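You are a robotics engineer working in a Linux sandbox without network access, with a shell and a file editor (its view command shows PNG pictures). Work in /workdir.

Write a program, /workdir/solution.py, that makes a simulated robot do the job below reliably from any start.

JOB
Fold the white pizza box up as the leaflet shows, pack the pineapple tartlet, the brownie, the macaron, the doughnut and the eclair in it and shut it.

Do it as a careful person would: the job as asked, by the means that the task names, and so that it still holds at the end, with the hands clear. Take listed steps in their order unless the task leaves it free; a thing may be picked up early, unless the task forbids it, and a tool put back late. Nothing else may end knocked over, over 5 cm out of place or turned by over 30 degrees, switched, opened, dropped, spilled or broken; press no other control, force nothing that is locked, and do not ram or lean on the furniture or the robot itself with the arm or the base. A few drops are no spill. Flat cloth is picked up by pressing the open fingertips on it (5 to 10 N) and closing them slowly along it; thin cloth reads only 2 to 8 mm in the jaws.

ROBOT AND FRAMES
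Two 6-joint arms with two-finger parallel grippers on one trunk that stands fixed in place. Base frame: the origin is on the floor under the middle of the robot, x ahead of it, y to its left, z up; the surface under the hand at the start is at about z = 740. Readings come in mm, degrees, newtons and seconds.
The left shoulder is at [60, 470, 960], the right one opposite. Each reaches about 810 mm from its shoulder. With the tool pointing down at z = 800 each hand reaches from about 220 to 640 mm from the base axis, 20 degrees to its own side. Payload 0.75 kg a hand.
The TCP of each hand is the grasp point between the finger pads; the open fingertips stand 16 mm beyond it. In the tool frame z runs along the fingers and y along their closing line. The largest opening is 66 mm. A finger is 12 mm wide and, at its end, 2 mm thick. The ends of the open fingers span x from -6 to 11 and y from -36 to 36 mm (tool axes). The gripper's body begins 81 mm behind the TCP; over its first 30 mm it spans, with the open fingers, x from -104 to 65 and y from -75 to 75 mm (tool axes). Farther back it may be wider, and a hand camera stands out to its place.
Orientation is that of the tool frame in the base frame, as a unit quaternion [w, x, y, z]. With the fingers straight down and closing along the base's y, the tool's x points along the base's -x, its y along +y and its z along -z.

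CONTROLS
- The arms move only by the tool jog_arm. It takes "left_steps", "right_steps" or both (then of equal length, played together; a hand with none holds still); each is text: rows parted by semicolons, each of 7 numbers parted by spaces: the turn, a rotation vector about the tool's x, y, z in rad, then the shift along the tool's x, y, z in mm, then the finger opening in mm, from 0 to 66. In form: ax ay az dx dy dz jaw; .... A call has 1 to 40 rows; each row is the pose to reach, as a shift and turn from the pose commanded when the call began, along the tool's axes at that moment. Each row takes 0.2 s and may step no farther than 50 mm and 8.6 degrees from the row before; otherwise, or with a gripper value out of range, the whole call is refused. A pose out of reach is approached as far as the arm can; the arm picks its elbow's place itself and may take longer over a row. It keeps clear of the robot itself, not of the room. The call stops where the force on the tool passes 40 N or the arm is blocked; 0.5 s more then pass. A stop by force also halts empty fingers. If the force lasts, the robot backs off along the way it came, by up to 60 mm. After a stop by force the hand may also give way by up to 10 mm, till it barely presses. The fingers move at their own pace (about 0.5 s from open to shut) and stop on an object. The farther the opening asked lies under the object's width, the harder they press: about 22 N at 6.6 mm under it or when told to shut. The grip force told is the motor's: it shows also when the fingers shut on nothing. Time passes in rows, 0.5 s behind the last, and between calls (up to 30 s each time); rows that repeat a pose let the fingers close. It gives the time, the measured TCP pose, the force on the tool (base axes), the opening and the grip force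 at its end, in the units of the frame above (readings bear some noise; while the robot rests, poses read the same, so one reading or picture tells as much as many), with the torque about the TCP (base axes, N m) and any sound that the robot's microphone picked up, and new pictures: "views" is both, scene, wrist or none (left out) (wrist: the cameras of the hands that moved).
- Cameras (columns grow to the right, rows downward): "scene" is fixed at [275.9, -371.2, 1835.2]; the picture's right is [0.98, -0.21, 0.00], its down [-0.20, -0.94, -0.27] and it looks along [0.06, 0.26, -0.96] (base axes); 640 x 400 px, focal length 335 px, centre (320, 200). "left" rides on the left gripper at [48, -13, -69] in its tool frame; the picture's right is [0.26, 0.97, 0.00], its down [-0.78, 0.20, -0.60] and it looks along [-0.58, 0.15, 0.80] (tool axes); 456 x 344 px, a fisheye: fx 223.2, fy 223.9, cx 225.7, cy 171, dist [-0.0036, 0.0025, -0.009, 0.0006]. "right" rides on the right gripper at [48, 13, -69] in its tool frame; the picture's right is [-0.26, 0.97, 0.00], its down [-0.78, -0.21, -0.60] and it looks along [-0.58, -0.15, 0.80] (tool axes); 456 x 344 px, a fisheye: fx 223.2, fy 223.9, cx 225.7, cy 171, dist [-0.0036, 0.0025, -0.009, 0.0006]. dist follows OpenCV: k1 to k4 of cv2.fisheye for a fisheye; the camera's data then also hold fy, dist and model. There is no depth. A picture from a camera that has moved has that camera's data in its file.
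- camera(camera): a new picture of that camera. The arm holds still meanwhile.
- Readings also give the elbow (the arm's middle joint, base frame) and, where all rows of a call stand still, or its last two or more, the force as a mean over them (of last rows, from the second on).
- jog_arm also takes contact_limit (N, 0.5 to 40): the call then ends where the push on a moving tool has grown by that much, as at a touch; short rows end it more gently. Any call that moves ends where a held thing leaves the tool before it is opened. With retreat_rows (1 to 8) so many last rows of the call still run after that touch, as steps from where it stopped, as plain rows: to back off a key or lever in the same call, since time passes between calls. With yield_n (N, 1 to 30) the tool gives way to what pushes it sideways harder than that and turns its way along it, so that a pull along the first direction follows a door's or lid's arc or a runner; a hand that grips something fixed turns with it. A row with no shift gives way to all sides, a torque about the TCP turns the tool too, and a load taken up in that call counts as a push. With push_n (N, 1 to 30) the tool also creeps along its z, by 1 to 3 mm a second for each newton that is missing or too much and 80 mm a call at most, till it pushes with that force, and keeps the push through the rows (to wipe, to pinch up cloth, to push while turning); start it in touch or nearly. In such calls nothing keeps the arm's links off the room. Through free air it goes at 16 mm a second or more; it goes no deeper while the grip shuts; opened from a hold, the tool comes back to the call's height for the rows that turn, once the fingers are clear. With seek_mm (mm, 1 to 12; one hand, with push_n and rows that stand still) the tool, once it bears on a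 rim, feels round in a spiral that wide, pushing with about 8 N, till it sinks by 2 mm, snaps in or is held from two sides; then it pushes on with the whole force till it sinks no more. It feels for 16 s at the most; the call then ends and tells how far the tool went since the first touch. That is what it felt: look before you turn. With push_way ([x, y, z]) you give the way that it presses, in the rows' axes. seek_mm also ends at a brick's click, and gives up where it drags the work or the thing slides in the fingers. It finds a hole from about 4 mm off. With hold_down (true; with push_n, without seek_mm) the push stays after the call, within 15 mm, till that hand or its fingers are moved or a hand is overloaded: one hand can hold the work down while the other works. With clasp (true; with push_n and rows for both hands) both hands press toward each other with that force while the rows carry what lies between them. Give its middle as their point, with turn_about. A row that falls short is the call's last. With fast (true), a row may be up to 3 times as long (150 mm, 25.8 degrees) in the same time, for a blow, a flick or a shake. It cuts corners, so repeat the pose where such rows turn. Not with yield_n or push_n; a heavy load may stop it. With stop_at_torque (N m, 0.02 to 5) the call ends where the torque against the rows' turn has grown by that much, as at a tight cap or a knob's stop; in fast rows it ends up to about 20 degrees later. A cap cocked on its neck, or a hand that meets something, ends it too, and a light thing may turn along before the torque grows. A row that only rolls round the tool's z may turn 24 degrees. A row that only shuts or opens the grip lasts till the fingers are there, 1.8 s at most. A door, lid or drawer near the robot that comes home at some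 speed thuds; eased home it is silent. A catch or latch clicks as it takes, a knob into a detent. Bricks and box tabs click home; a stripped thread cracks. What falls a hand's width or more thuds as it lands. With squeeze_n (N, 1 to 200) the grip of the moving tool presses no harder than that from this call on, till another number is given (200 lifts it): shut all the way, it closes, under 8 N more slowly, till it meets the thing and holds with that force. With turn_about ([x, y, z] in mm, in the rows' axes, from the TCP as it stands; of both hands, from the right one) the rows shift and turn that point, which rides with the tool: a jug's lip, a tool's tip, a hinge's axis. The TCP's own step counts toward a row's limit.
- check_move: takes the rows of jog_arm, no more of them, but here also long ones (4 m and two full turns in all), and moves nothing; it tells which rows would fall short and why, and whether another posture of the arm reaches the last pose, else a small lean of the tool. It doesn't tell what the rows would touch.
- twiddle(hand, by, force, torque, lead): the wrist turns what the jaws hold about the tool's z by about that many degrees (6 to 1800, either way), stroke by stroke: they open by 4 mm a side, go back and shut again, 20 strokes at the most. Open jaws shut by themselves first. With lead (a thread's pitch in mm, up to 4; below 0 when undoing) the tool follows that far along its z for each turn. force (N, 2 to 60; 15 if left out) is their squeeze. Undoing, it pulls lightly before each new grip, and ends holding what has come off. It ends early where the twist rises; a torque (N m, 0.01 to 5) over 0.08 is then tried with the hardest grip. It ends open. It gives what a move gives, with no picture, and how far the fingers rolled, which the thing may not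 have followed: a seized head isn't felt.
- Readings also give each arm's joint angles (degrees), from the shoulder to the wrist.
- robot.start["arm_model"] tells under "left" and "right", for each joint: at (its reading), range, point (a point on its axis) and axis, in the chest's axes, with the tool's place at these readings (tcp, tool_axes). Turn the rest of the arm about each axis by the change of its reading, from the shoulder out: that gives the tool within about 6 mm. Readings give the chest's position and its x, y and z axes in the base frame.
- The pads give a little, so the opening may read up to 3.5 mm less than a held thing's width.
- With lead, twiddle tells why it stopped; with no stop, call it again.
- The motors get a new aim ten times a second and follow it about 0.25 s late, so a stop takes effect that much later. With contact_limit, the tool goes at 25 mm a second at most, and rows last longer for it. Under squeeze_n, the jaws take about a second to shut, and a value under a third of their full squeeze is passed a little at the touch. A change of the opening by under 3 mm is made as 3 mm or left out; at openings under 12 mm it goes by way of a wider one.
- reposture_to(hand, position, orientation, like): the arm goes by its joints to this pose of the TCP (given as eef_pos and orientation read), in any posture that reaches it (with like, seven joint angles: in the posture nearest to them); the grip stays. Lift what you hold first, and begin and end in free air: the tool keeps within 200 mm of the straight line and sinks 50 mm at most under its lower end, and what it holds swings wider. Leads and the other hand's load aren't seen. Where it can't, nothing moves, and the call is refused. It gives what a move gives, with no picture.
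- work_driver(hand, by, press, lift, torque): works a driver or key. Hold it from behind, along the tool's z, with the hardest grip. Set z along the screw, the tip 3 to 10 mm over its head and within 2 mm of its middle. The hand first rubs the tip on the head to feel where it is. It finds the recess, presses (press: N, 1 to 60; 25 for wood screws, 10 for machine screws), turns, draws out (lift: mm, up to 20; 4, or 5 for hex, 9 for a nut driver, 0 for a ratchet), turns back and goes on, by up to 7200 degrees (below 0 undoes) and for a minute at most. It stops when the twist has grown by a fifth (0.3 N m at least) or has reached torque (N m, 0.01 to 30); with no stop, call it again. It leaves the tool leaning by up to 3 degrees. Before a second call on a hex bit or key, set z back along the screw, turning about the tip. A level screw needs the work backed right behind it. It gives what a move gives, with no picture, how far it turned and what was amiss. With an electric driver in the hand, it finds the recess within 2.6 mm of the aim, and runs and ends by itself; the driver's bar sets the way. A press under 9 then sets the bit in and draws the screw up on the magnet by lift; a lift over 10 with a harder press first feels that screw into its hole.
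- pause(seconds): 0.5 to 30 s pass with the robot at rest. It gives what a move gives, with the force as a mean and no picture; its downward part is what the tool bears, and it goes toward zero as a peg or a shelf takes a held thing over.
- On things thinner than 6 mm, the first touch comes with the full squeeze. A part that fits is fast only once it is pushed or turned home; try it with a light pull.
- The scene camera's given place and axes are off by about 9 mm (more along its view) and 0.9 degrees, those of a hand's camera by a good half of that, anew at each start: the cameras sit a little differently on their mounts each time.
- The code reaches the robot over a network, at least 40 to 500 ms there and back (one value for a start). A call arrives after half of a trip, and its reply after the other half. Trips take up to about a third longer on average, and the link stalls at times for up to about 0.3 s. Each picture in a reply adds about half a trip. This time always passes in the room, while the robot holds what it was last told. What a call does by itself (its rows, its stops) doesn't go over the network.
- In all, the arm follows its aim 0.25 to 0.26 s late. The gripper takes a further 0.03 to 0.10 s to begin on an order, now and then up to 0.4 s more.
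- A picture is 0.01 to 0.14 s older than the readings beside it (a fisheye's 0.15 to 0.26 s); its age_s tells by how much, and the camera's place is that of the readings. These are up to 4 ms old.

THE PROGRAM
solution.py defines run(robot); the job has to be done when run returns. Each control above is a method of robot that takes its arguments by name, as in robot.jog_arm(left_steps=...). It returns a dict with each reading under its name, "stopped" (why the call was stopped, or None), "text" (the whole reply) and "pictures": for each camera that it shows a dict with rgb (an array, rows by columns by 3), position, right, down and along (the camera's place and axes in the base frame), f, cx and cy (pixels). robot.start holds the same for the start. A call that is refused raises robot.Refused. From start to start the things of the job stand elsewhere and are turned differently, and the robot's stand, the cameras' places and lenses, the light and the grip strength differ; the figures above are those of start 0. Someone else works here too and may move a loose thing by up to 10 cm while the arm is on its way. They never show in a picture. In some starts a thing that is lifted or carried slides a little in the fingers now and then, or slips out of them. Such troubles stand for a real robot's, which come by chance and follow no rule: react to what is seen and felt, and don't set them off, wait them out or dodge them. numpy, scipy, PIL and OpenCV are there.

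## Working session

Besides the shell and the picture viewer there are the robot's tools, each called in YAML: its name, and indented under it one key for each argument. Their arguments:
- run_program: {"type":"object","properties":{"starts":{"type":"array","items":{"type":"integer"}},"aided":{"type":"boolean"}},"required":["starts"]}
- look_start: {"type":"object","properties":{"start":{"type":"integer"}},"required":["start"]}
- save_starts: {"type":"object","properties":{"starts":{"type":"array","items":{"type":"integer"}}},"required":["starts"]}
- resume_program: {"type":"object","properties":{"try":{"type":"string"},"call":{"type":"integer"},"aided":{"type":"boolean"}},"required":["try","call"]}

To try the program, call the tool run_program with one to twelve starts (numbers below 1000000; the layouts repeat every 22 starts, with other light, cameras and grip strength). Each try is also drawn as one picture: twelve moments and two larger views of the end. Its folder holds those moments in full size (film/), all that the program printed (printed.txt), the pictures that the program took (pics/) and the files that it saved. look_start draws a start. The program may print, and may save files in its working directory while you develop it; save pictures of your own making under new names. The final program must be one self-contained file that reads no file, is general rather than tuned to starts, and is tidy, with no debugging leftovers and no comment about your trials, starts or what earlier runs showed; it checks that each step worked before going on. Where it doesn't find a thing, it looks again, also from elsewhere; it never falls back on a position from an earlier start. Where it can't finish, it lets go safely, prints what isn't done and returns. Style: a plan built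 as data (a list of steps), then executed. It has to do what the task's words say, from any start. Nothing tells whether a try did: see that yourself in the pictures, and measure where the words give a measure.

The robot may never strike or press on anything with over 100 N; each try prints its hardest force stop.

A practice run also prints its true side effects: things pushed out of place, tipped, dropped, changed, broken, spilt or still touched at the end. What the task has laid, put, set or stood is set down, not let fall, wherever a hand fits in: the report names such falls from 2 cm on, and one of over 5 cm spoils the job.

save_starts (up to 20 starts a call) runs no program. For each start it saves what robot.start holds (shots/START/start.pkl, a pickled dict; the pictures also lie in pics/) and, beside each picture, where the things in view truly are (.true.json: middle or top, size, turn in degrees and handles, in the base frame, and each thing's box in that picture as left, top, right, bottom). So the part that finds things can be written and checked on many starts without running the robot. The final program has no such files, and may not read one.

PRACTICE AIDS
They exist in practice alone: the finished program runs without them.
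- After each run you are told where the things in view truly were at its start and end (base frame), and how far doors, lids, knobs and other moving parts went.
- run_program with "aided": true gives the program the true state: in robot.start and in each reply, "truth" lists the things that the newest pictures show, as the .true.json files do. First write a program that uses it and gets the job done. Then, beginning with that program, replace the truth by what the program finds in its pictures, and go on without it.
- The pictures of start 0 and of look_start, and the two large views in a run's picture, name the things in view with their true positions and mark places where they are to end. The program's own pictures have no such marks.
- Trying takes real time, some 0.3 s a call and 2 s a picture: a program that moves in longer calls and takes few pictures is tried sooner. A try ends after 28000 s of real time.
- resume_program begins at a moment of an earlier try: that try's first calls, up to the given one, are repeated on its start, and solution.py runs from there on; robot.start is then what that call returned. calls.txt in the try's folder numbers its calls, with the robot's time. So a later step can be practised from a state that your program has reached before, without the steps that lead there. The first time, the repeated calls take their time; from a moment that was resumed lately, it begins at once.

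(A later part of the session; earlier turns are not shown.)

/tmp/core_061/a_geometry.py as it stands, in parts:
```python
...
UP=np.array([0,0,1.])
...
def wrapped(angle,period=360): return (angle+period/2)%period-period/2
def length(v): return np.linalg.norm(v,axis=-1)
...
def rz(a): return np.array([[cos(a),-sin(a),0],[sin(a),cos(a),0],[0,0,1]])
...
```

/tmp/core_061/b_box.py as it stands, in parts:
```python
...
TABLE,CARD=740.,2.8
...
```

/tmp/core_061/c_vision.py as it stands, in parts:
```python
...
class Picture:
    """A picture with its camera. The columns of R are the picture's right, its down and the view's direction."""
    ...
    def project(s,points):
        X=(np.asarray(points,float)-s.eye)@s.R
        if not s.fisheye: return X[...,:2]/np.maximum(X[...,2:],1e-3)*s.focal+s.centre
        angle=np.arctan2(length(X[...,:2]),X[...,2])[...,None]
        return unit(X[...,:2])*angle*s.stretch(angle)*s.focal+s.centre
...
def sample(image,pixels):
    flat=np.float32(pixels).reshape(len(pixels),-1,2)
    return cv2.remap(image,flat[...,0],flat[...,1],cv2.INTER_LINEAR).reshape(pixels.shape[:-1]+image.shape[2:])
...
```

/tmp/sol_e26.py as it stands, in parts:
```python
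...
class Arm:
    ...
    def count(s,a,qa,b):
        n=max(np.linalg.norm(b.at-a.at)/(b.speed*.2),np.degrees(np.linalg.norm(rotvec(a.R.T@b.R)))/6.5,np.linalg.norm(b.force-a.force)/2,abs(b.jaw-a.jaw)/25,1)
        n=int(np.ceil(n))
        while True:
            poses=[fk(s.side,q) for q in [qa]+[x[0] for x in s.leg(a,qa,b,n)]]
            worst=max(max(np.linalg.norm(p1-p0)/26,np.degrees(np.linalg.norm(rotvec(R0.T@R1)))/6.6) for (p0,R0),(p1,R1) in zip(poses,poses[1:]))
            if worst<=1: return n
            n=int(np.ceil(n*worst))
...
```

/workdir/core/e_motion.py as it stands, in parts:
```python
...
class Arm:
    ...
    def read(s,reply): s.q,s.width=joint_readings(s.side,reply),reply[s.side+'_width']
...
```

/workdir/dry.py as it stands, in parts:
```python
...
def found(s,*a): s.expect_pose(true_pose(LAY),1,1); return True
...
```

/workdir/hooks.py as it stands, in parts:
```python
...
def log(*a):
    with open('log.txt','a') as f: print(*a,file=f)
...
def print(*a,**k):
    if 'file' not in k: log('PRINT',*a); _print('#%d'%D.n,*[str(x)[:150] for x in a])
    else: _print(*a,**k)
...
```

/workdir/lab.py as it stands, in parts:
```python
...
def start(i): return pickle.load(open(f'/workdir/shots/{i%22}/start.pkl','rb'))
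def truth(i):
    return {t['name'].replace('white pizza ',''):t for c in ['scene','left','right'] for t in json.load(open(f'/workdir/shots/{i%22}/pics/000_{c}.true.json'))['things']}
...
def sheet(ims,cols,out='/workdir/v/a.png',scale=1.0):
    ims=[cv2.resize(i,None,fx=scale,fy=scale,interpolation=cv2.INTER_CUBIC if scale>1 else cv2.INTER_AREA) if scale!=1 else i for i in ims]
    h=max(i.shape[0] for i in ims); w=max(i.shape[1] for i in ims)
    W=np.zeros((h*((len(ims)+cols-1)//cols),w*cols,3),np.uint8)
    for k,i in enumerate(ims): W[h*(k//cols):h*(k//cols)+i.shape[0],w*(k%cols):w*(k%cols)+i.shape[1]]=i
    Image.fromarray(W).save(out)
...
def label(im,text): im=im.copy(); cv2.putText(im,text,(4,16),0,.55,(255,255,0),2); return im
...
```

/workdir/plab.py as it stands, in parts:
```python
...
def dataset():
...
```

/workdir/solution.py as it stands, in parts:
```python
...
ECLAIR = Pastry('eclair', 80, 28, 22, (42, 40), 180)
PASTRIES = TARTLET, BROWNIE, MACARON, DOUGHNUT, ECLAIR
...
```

View /workdir/v/a.png

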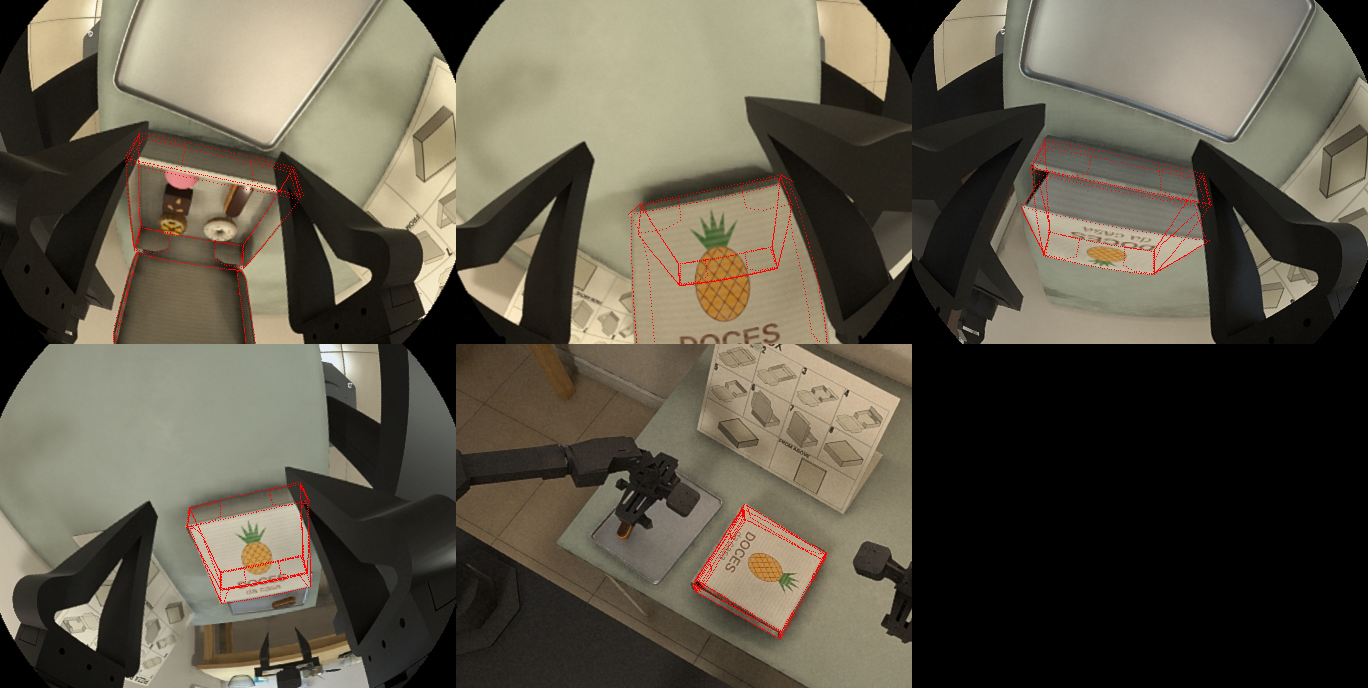

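```bash
cd /workdir; cat > /tmp/t2.py <<'E'
exec(open('/workdir/lab.py').read())
ims=[]
for i in range(22):
    p=Picture(start(i)['pictures']['left']); T=truth(i); c=np.mean([T[q.name]['centre'] for q in PASTRIES],0)
    print(i,[k for k in T if not k.startswith('box')and k not in [q.name for q in PASTRIES]],[(q.name[:3],*map(int,T[q.name]['centre'][:2])) for q in PASTRIES])
    r,k=np.mgrid[-140:140,-140:140]; pts=np.stack([c[0]-r*1.,c[1]-k*1.,np.full(r.shape,757.)],-1)
    ims.append(label(sample(p.rgb,p.project(pts)),str(i)))
sheet(ims,6,scale=.9)
E
python /tmp/t2.py
```

```text
0 ['baking tray'] [('pin', 375, 373), ('bro', 474, 351), ('mac', 351, 295), ('dou', 342, 216), ('ecl', 446, 231)]
1 ['baking tray'] [('pin', 525, 353), ('bro', 471, 267), ('mac', 459, 401), ('dou', 388, 436), ('ecl', 367, 333)]
2 ['baking tray'] [('pin', 539, 340), ('bro', 500, 246), ('mac', 466, 376), ('dou', 390, 399), ('ecl', 387, 294)]
3 [] [('pin', 509, 272), ('bro', 408, 254), ('mac', 500, 353), ('dou', 478, 429), ('ecl', 388, 375)]
4 ['baking tray'] [('pin', 483, 260), ('bro', 386, 230), ('mac', 465, 339), ('dou', 434, 412), ('ecl', 351, 348)]
5 ['baking tray'] [('pin', 267, 257), ('bro', 267, 359), ('mac', 348, 251), ('dou', 427, 259), ('ecl', 390, 357)]
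6 ['baking tray'] [('pin', 319, 292), ('bro', 346, 390), ('mac', 395, 264), ('dou', 473, 251), ('ecl', 464, 355)]
7 ['baking tray'] [('pin', 351, 369), ('bro', 448, 402), ('mac', 372, 291), ('dou', 405, 218), ('ecl', 486, 285)]
8 ['baking tray'] [('pin', 312, 332), ('bro', 387, 401), ('mac', 362, 268), ('dou', 421, 215), ('ecl', 469, 309)]
9 ['baking tray'] [('pin', 490, 360), ('bro', 489, 258), ('mac', 409, 367), ('dou', 330, 359), ('ecl', 366, 261)]
10 ['baking tray'] [('pin', 353, 271), ('bro', 329, 370), ('mac', 433, 284), ('dou', 508, 310), ('ecl', 449, 397)]
11 [] [('pin', 354, 276), ('bro', 363, 378), ('mac', 434, 263), ('dou', 513, 264), ('ecl', 485, 365)]
12 ['baking tray'] [('pin', 326, 397), ('bro', 425, 421), ('mac', 339, 317), ('dou', 366, 242), ('ecl', 452, 301)]
13 ['baking tray'] [('pin', 416, 412), ('bro', 514, 385), ('mac', 388, 336), ('dou', 375, 257), ('ecl', 479, 267)]
14 ['baking tray', 'leaflet'] [('pin', 432, 231), ('bro', 330, 238), ('mac', 444, 312), ('dou', 441, 391), ('ecl', 341, 361)]
15 ['baking tray'] [('pin', 485, 241), ('bro', 386, 216), ('mac', 471, 321), ('dou', 443, 395), ('ecl', 357, 335)]
16 ['baking tray'] [('pin', 532, 347), ('bro', 531, 245), ('mac', 451, 353), ('dou', 372, 346), ('ecl', 408, 247)]
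17 ['baking tray'] [('pin', 446, 247), ('bro', 367, 312), ('mac', 502, 305), ('dou', 547, 371), ('ecl', 447, 405)]
18 ['baking tray'] [('pin', 376, 251), ('bro', 398, 350), ('mac', 453, 227), ('dou', 532, 217), ('ecl', 518, 321)]
19 ['baking tray', 'leaflet'] [('pin', 501, 322), ('bro', 491, 220), ('mac', 421, 336), ('dou', 342, 335), ('ecl', 369, 234)]
20 ['baking tray'] [('pin', 374, 287), ('bro', 396, 387), ('mac', 451, 264), ('dou', 530, 254), ('ecl', 515, 358)]
21 ['baking tray'] [('pin', 508, 311), ('bro', 452, 226), ('mac', 443, 361), ('dou', 373, 397), ('ecl', 350, 295)]
```

View /workdir/v/a.png

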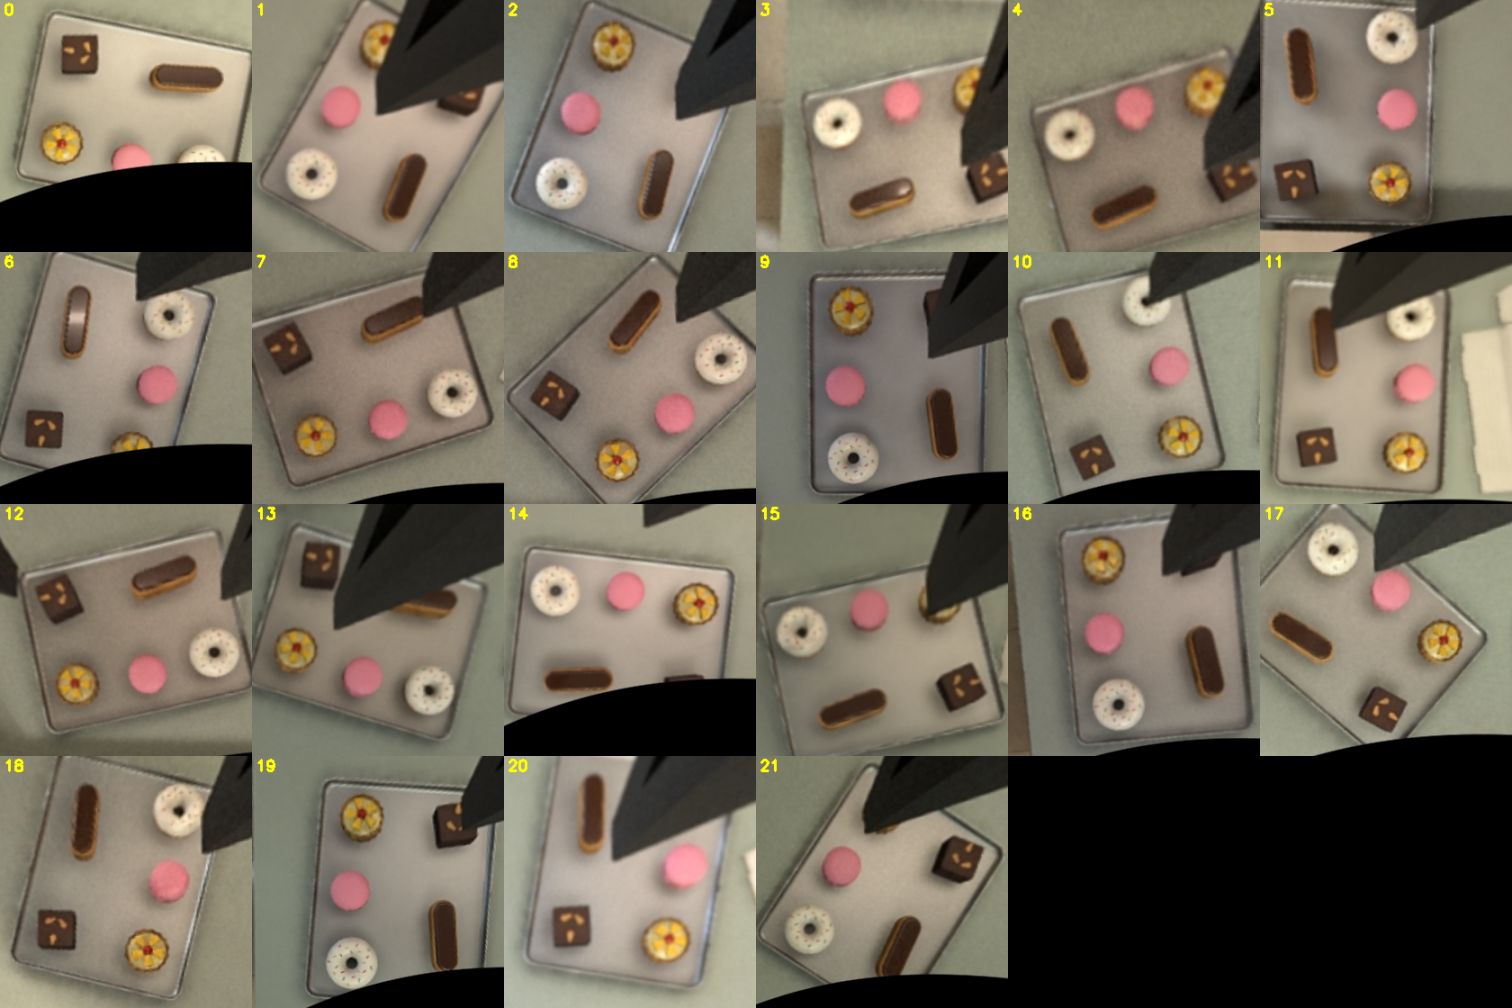

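```bash
cd /workdir; cat > /tmp/t3.py <<'E'
exec(open('/workdir/plab.py').read())
np.set_printoptions(precision=2,suppress=True,linewidth=200)
D=dataset(); acc={p:[] for p in PASTRIES}
for name,pic,T,W in D:
    L=np.log(cv2.GaussianBlur(np.float32(pic.rgb),(0,0),.8)+6); F=np.dstack([L[...,0]-L[...,1],L[...,1]-L[...,2],L.mean(2)])
    for p,(xy,turn) in T.items():
        r,k=np.mgrid[-50:51:2,-50:51:2]; pts=np.stack([k*1.,r*1.,0*r],-1)@rz(turn).T+[*xy,756]
        px=pic.project(pts); d=pts[25,25]-pic.eye
        if length(d[:2])>.7*abs(d[2]) or px.min()<0 or px[...,0].max()>455 or px[...,1].max()>343: continue
        f=sample(F,px); ring=np.maximum(abs(r),abs(k))>40; f=f-np.median(f[ring],0)
        acc[p].append((name,f,sample(pic.rgb,px)))
ims=[]
for p,a in acc.items():
    m=np.median([f for _,f,_ in a],0); print(p.name,len(a)); 
    for c in range(3): print('  x',m[25,25:48,c]); 
    if p is ECLAIR:
        for c in range(3): print('  y',m[25:40,25,c])
    ims+=[label(cv2.resize(i,None,fx=2.5,fy=2.5,interpolation=cv2.INTER_CUBIC),n) for n,_,i in a[:12]]+[np.zeros((127,127,3),np.uint8)]*max(0,12-len(a))
sheet(ims,12)
E
python /tmp/t3.py
```

```text
pineapple tartlet 0
numpy/_core/fromnumeric.py:3860: RuntimeWarning: Mean of empty slice.
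  return _methods._mean(a, axis=axis, dtype=dtype,
numpy/_core/_methods.py:144: RuntimeWarning: invalid value encountered in scalar divide
  ret = ret.dtype.type(ret / rcount)
Traceback (most recent call last):
  File "/tmp/t3.py", line 15, in <module>
    for c in range(3): print('  x',m[25,25:48,c]);
                                   ~^^^^^^^^^^^^
IndexError: invalid index to scalar variable.
```

View /workdir/v/a.png

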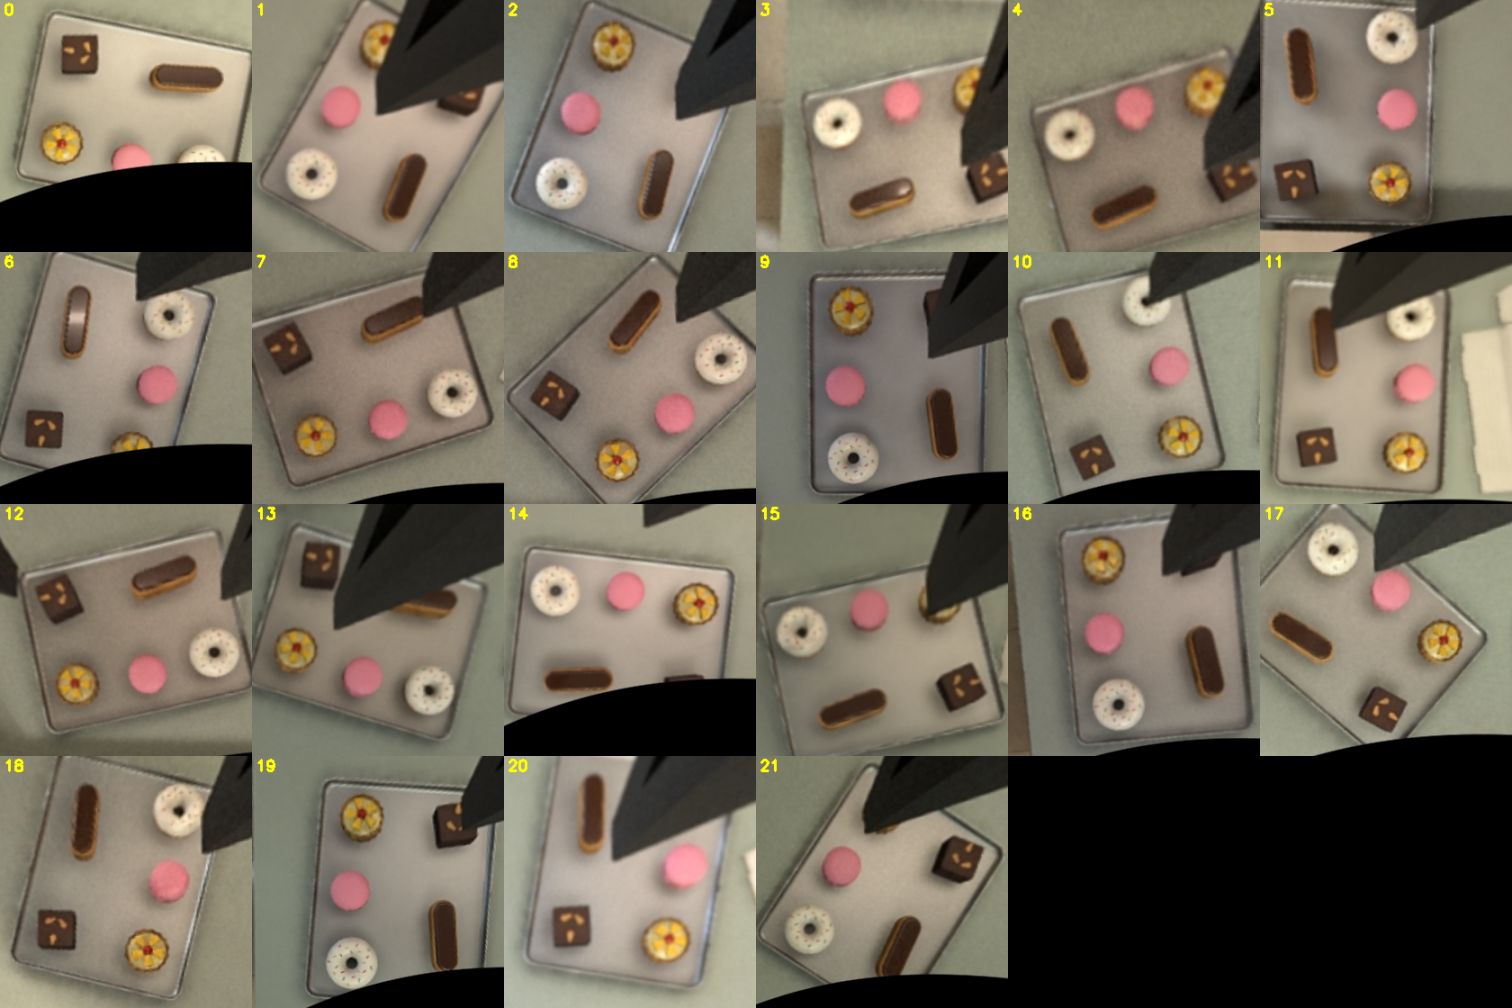

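```bash
cd /workdir; sed -i 's/if length(d\[:2\])>.7\*abs(d\[2\]) or px.min()<0 or px\[...,0\].max()>455 or px\[...,1\].max()>343: continue/q=px[12:39,12:39]\n        if length(d[:2])>.85*abs(d[2]) or q.min()<0 or q[...,0].max()>455 or q[...,1].max()>343: continue/; s/ring=np.maximum(abs(r),abs(k))>40;/ring=(np.maximum(abs(r),abs(k))>34)\&(sample(pic.clear,px)>2);/' /tmp/t3.py; python /tmp/t3.py
```

```text
pineapple tartlet 9
  x [0.22 0.32 0.69 0.45 0.36 0.29 0.21 0.2  0.16 0.14 0.11 0.2  0.22 0.24 0.08 0.   0.01 0.   0.   0.01 0.01 0.01 0.01]
  x [ 0.86  0.64  0.63  0.56  0.89  0.97  0.81  0.91  0.69  0.56  0.38  0.51  0.49  0.41  0.07  0.   -0.01 -0.    0.    0.    0.01  0.01  0.01]
  x [-0.56 -0.78 -1.03 -0.73 -0.71 -0.57 -0.38 -0.33 -0.32 -0.25 -0.26 -0.66 -0.54 -0.77 -0.21  0.03  0.02  0.03  0.02 -0.01 -0.06 -0.11 -0.15]
brownie 7
  x [0.25 0.26 0.27 0.27 0.29 0.27 0.3  0.25 0.25 0.23 0.21 0.17 0.03 0.01 0.01 0.01 0.02 0.02 0.01 0.02 0.01 0.01 0.01]
  x [ 0.08  0.11  0.17  0.35  0.39  0.33  0.22  0.1   0.08  0.07  0.06  0.04  0.01  0.    0.   -0.    0.01  0.01  0.    0.    0.01  0.   -0.  ]
  x [-0.95 -0.94 -0.92 -0.89 -0.44 -0.69 -1.02 -1.03 -1.   -1.   -0.96 -0.92 -0.18 -0.12 -0.07 -0.03 -0.    0.04  0.06  0.05  0.06  0.09  0.09]
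macaron 7
  x [0.45 0.45 0.45 0.44 0.44 0.43 0.42 0.43 0.43 0.43 0.43 0.43 0.25 0.04 0.01 0.01 0.02 0.02 0.02 0.02 0.03 0.03 0.02]
  x [-0.17 -0.18 -0.18 -0.16 -0.17 -0.16 -0.17 -0.17 -0.17 -0.17 -0.16 -0.15 -0.09 -0.02 -0.    0.    0.01  0.01  0.02  0.03  0.02  0.03  0.04]
  x [ 0.04  0.03  0.03  0.05  0.06  0.05  0.04  0.06  0.07  0.06  0.04  0.01  0.04 -0.02  0.02 -0.06 -0.08 -0.17 -0.33 -0.37 -0.39 -0.46 -0.54]
doughnut 6
  x [ 0.14  0.16  0.21  0.13  0.06  0.04  0.02  0.02  0.01  0.   -0.    0.    0.    0.02  0.01  0.02  0.01  0.01  0.01  0.   -0.01 -0.02 -0.03]
  x [ 0.19  0.23  0.33  0.17  0.09  0.04  0.04  0.03  0.02  0.02  0.02  0.01  0.02  0.04  0.05  0.04  0.01  0.01  0.01 -0.    0.02  0.    0.02]
  x [-1.73 -1.72 -1.69 -1.   -0.53 -0.04  0.1   0.2   0.28  0.31  0.31  0.34  0.32  0.25  0.17  0.09 -0.15 -0.14 -0.1  -0.03 -0.06 -0.07 -0.09]
eclair 3
  x [0.34 0.34 0.33 0.33 0.33 0.31 0.33 0.36 0.38 0.41 0.41 0.41 0.42 0.41 0.43 0.42 0.43 0.41 0.28 0.33 0.29 0.12 0.02]
  x [0.14 0.12 0.13 0.15 0.13 0.14 0.13 0.17 0.19 0.21 0.24 0.26 0.27 0.28 0.28 0.28 0.27 0.28 0.09 0.25 0.21 0.05 0.  ]
  x [-1.07 -1.05 -1.05 -1.06 -1.04 -1.03 -1.03 -1.12 -1.18 -1.26 -1.26 -1.24 -1.25 -1.25 -1.27 -1.27 -1.26 -1.26 -0.95 -1.06 -0.96 -0.55 -0.2 ]
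  y [0.34 0.32 0.3  0.29 0.18 0.35 0.3  0.12 0.03 0.03 0.02 0.02 0.02 0.02 0.02]
  y [0.14 0.12 0.12 0.1  0.05 0.38 0.39 0.12 0.01 0.01 0.02 0.02 0.02 0.02 0.02]
  y [-1.07 -1.02 -0.98 -0.95 -0.59 -0.86 -0.36 -0.04  0.11  0.12  0.14  0.15  0.17  0.17  0.18]
```

View /workdir/v/a.png

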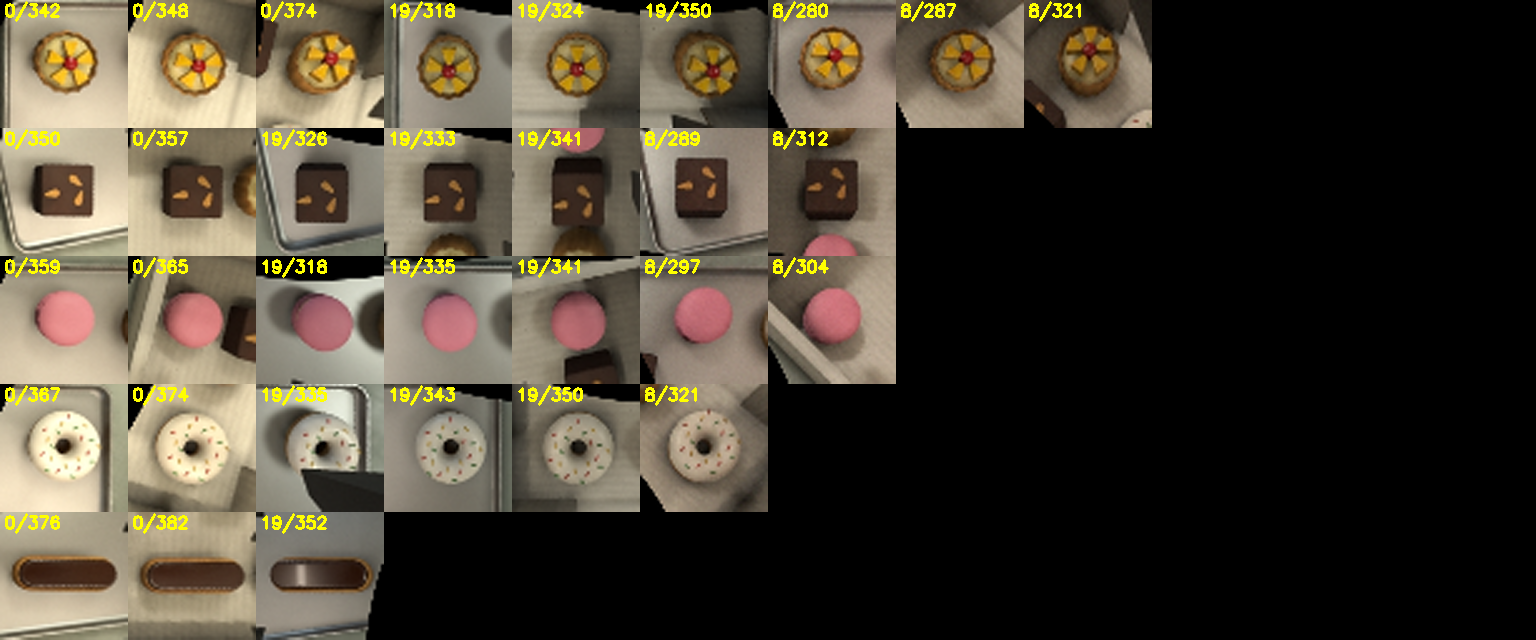

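```bash
cd /workdir; cat > core/g_packing.py <<'E'
'## Finding the pastries'
Pastry=namedtuple('Pastry','name length width height rounding symmetry spot layers')
Stand=namedtuple('Stand','foot turn')
TARTLET=Pastry('pineapple tartlet',49,49,25,24.5,0,(-40,-57),((0,.22,.5,-.55),(4,.18,.72,-.3),(19,.5,.65,-.7)))
BROWNIE=Pastry('brownie',40,40,22,3,90,(-40,4),((0,.26,.1,-1),(8,.27,.22,-.85)))
MACARON=Pastry('macaron',42,42,24,21,0,(-40,60),((0,.44,-.17,0),))
DOUGHNUT=Pastry('doughnut',56,56,21,28,0,(40,-49),((0,.01,.03,.32),(18,.04,.07,-.1),(22,.15,.22,-1.4)))
ECLAIR=Pastry('eclair',80,28,22,14,180,(42,40),((0,.3,.38,-.6),(4,.34,.16,-1)))
PASTRIES=(TARTLET,BROWNIE,MACARON,DOUGHNUT,ECLAIR)
FOOT,GRAIN,COLOUR_WEIGHTS=TABLE+3.5,2.,np.float32([3,1.6,1])
def plan_view(picture):
    """Points at the pastries' middle height, and how much redder, yellower and lighter than its ground each looks."""
    y,x=np.mgrid[-200:620:GRAIN,190:660:GRAIN]; points=np.stack([x,y,np.full(x.shape,FOOT+12)],-1)
    pixels=picture.project(points); inside=((pixels>1)&(pixels<np.array(picture.rgb.shape[1::-1])-2)).all(-1)
    inside&=length((points-picture.eye)[...,:2])<1.3*(picture.eye[2]-FOOT); lit=inside&(sample(picture.clear,pixels)>1)
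    colours=np.log(sample(cv2.GaussianBlur(np.float32(picture.rgb),(0,0),.8),pixels)+6)@np.float32([[1,0,.33],[-1,1,.33],[0,-1,.33]])
    if not lit.any(): return points,0*colours
    colours-=np.median(colours[lit],0)
    ground=cv2.medianBlur(np.uint8(np.clip(colours*lit[...,None]*[250,250,100]+128,0,255)),61)
    return points,np.float32((colours-(ground-128.)/[250,250,100])*inside[...,None])*COLOUR_WEIGHTS
def portrait(pastry,turn):
    """What plan_view should give for a pastry, painted layer by layer from its rim inward, and which cells count."""
    y,x=np.mgrid[-48:49:GRAIN,-48:49:GRAIN]
    corner=np.abs(np.dstack([x,y])@rz(turn)[:2,:2])-np.array([pastry.length,pastry.width])/2+pastry.rounding
    inset=pastry.rounding-length(np.maximum(corner,0))-np.minimum(corner.max(2),0); look=np.zeros((*x.shape,3),np.float32)
    for depth,*colour in pastry.layers: look+=np.clip((inset-depth)/3+.7,0,1)[...,None]*(colour*COLOUR_WEIGHTS-look)
    return look,np.float32(np.clip(inset/4+1.6,0,1))
def sightings(picture):
    """For each pastry, the best likeness in the picture (1 is perfect, 0 is bare ground) and where it stands."""
    points,colours=plan_view(picture); energy=np.square(colours).sum(2); found={}
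    for pastry in PASTRIES:
        turns=np.arange(0,pastry.symmetry or 1,5); maps=[]
        for turn in turns:
            look,counts=portrait(pastry,turn)
            likeness=2*cv2.filter2D(colours[...,0],-1,look[...,0]*counts)-cv2.filter2D(energy,-1,counts)
            likeness+=2*sum(cv2.filter2D(colours[...,k],-1,look[...,k]*counts) for k in (1,2))
            maps.append(likeness/(np.square(look).sum(2)*counts).sum())
        best,row,column=np.unravel_index(np.argmax(maps),np.shape(maps)); near=np.s_[max(0,row-4):row+5,max(0,column-4):column+5]
        weights=np.maximum(np.array([m[near] for m in maps])-maps[best][row,column]+.04,0)
        foot=np.average(points[near],(0,1),weights.sum(0))-12*UP
        turn=turns[best]+np.average(wrapped(turns-turns[best],pastry.symmetry or 1),weights=weights.sum((1,2)))
        found[pastry]=maps[best][row,column],Stand(foot,turn)
    return found
E
cp /tmp/core_061/g_packing.py /tmp/g_old.py; mv core/h_plan.py /tmp/h_plan.py
cat > /tmp/t4.py <<'E'
exec(open('/workdir/plab.py').read())
import multiprocessing as mp
cv2.setNumThreads(1)
D=dataset()
for i in range(22):
    T=truth(i); D.append((f's{i}',Picture(start(i)['pictures']['left']),{p:(np.array(T[p.name]['centre'][:2]),T[p.name]['yaw']+90) for p in PASTRIES},None))
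def one(k):
    name,pic,T,W=D[k]; t=time.time(); F=sightings(pic); out=[]
    for p,(sc,st) in F.items():
        e=st.foot[:2]-T[p][0]; ok=length(e)<(14 if W else 40)
        out.append(f"{sc:5.2f}"+(f" {e[0]:3.0f},{e[1]:3.0f}"+(f" {wrapped(st.turn-T[p][1],p.symmetry):3.0f}" if p.symmetry else '') if ok else ' xxxxxxx'+('xxxx' if p.symmetry else '')))
    return f'{name:7s} '+' | '.join(out)+f' {time.time()-t:.1f}s'
with mp.Pool(4) as P: print('\n'.join(P.map(one,range(len(D)))))
E
nproc; python /tmp/t4.py
```

```text
2
0/342    0.56  -2, -3 |  0.67   5, -6   2 |  0.85  -2, -6 |  0.16 xxxxxxx |  0.55 xxxxxxxxxxx 3.2s
0/348    0.48   0, -4 |  0.68 xxxxxxxxxxx |  0.06 xxxxxxx |  0.19 xxxxxxx |  0.51 xxxxxxxxxxx 2.9s
0/350    0.30 xxxxxxx |  0.75  -1, -4   1 |  0.84  -5, -4 |  0.12 xxxxxxx |  0.79 xxxxxxxxxxx 3.2s
0/357    0.55  -1,-11 |  0.78  -0,  1   0 |  0.15 xxxxxxx |  0.14 xxxxxxx |  0.62 xxxxxxxxxxx 3.1s
0/359    0.29 xxxxxxx |  0.60 xxxxxxxxxxx |  0.90  -1, -0 |  0.24  -2, -4 |  0.44 xxxxxxxxxxx 3.3s
0/365    0.51  -1,  8 |  0.71  -1,  8   1 |  0.85   0, -1 |  0.21 xxxxxxx |  0.63 xxxxxxxxxxx 3.3s
0/367    0.24 xxxxxxx |  0.65 xxxxxxxxxxx |  0.10 xxxxxxx |  0.42  -1, -1 |  0.67   3, -1  -1 3.4s
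0/374    0.45  -6, -7 |  0.52 xxxxxxxxxxx |  0.06 xxxxxxx |  0.62   1, -1 |  0.43 xxxxxxxxxxx 3.2s
0/376    0.16 xxxxxxx |  0.58 xxxxxxxxxxx |  0.19 xxxxxxx |  0.13 xxxxxxx |  0.88  -2, -0   0 3.1s
0/382    0.24 xxxxxxx |  0.68   3,  6   1 |  0.80  -0, -1 |  0.48   1, -5 |  0.93   0,  0   0 3.1s
19/318   0.54  -1, -4 |  0.80 xxxxxxxxxxx |  0.86  -5, -4 |  0.07 xxxxxxx |  0.58 xxxxxxxxxxx 3.2s
19/324   0.45  -1, -3 |  0.46 xxxxxxxxxxx |  0.13 xxxxxxx |  0.20 xxxxxxx |  0.34 xxxxxxxxxxx 3.3s
19/326   0.23 xxxxxxx |  0.80  -1, -1   1 |  0.27 xxxxxxx |  0.10 xxxxxxx |  0.54 xxxxxxxxxxx 3.3s
19/333   0.48  -2, -9 |  0.79  -2, -1   1 |  0.15 xxxxxxx |  0.17 xxxxxxx |  0.62 xxxxxxxxxxx 3.2s
19/335   0.34 xxxxxxx |  0.71 xxxxxxxxxxx |  0.92  -2, -3 |  0.16 xxxxxxx |  0.74  -3, -7  -3 3.3s
19/341   0.48  -2,  5 |  0.73  -2,-11  -0 |  0.86  -1, -2 |  0.23 xxxxxxx |  0.65 xxxxxxxxxxx 3.1s
19/343   0.38 xxxxxxx |  0.72 xxxxxxxxxxx |  0.05 xxxxxxx |  0.58  -2, -0 |  0.78  -2, -6   3 3.1s
19/350   0.45  -7, -5 |  0.45 xxxxxxxxxxx |  0.05 xxxxxxx |  0.62  -2, -1 |  0.36 xxxxxxxxxxx 3.2s
19/352   0.23 xxxxxxx |  0.51 xxxxxxxxxxx |  0.44   8, -9 |  0.12 xxxxxxx |  0.73  -2,  1   0 2.8s
19/358   0.14 xxxxxxx |  0.69  -9,-10  -6 |  0.83  -5, -3 |  0.54  -2, -4 |  0.58 xxxxxxxxxxx 2.7s
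8/280    0.47  -3, -4 |  0.79   1, -4  -3 |  0.87  -1, -7 |  0.24 xxxxxxx |  0.72 xxxxxxxxxxx 3.1s
8/287    0.51  -0, -5 |  0.52 xxxxxxxxxxx |  0.09 xxxxxxx |  0.15 xxxxxxx |  0.40 xxxxxxxxxxx 3.2s
8/289    0.36 xxxxxxx |  0.82  -2,  0   0 |  0.66   1, 12 |  0.07 xxxxxxx |  0.66   2,  2  -9 2.8s
8/295    0.54  -1,-12 |  0.50 xxxxxxxxxxx |  0.08 xxxxxxx |  0.16 xxxxxxx |  0.43 xxxxxxxxxxx 2.7s
8/297    0.28 xxxxxxx |  0.62 xxxxxxxxxxx |  0.90  -2, -2 |  0.29 xxxxxxx |  0.85  -4, -1   2 3.1s
8/304    0.64  -1,  7 |  0.44 xxxxxxxxxxx |  0.86  -1, -3 |  0.27 xxxxxxx |  0.43 xxxxxxxxxxx 3.1s
8/306    0.29 xxxxxxx |  0.81 xxxxxxxxxxx |  0.09 xxxxxxx |  0.21 xxxxxxx |  0.87  -1, -2  -0 2.8s
8/312    0.53  -1,-12 |  0.78  -1,  2  -1 |  0.59   1, -6 |  0.21 xxxxxxx |  0.61 xxxxxxxxxxx 2.7s
8/315    0.19 xxxxxxx |  0.48 xxxxxxxxxxx |  0.24 xxxxxxx |  0.59 xxxxxxx |  0.40 xxxxxxxxxxx 3.2s
8/321    0.49  -7, -8 |  0.54 xxxxxxxxxxx |  0.12 xxxxxxx |  0.67  -0, -2 |  0.47 xxxxxxxxxxx 3.2s
s0       0.82   4, -8 |  0.92   3, -6   1 |  0.63  12, -6 |  0.23  27, 18 |  0.88   5, -4   3 2.8s
s1       0.45  13,  7 |  0.67 xxxxxxxxxxx |  0.94   5, -1 |  0.74   2, -4 |  0.93   6, -4   1 2.5s
s2       0.76   9, 10 |  0.64 xxxxxxxxxxx |  0.92   5, 10 |  0.58   4,  9 |  0.86   4,  9   1 2.3s
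s3       0.46 xxxxxxx |  0.84  -9,-35   1 |  0.92 xxxxxxx |  0.42 xxxxxxx |  0.75 -11,-37   1 2.3s
s4       0.73 -15,-21 |  0.79 -22,-19   3 |  0.89 -18,-21 |  0.43 -19,-22 |  0.89 -16,-19  -1 2.3s
s5       0.78  10, 36 |  0.83 xxxxxxxxxxx |  0.92  11, 33 |  0.58  13, 32 |  0.92  18, 34  -1 3.0s
s6       0.38 xxxxxxx |  0.92  -3, 12  -0 |  0.95  -3, 12 |  0.38  -5,  9 |  0.60  -3, 12  -1 2.3s
s7       0.79  -2, 14 |  0.84  -1, 12  -1 |  0.96  -5, 12 |  0.64  -8, 12 |  0.82  -8, 11  -0 2.3s
s8       0.79 -13,-13 |  0.88 -16,-12   1 |  0.95 -11,-12 |  0.73  -9,-12 |  0.91 -15, -9   3 2.3s
s9       0.75   5, -4 |  0.63 xxxxxxxxxxx |  0.93  -1, -5 |  0.73  -2, -5 |  0.95  -0, -7   1 3.0s
s10      0.82  -4,  3 |  0.89  -2,  3  -1 |  0.95  -5,  3 |  0.21 xxxxxxx |  0.92  -4,  2  -1 2.3s
s11      0.81  -7, 11 |  0.89 -10,  9   1 |  0.93 -10, 15 |  0.22 xxxxxxx |  0.84 -14, 14   0 2.3s
s12      0.81  -4, -6 |  0.85  -7,-10   0 |  0.95  -6, -5 |  0.71  -8, -5 |  0.80 -11, -7   1 2.3s
s13      0.79  -2, 11 |  0.84  -6, 11  -5 |  0.94  -5, 13 |  0.47  -7, 15 |  0.64 -15, 12  15 3.0s
s14      0.80  -5,  2 |  0.61 xxxxxxxxxxx |  0.96  -3, -0 |  0.60   1, -2 |  0.90   2,  4  -2 2.3s
s15      0.36 xxxxxxx |  0.87 -21, -1  -1 |  0.94 -19, -5 |  0.62 -15, -4 |  0.92 -16, -0  -1 2.4s
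s16      0.80   8, -5 |  0.72 xxxxxxxxxxx |  0.94   5,-12 |  0.69   4,-21 |  0.90  16,-18   6 2.3s
s17      0.81   4, 20 |  0.91   8, 20  -1 |  0.93   4, 18 |  0.72   5, 16 |  0.93   8, 17  -1 2.9s
s18      0.83   3, -1 |  0.90   5,  1  -1 |  0.93   4, -2 |  0.55   5, -1 |  0.89   5, -2  -0 1.7s
s19      0.78  -2,-14 |  0.73  -5,-13   5 |  0.96  -5,-15 |  0.70  -7,-16 |  0.94  -3,-18   2 1.5s
s20      0.81  16,-19 |  0.89   9,-12   3 |  0.86  23,-16 |  0.19 xxxxxxx |  0.89  16, -6   3 1.5s
s21      0.36 xxxxxxx |  0.73  -2,  9  -6 |  0.94   0,  2 |  0.69   1,  1 |  0.85   4,  5  -2 1.5s
```

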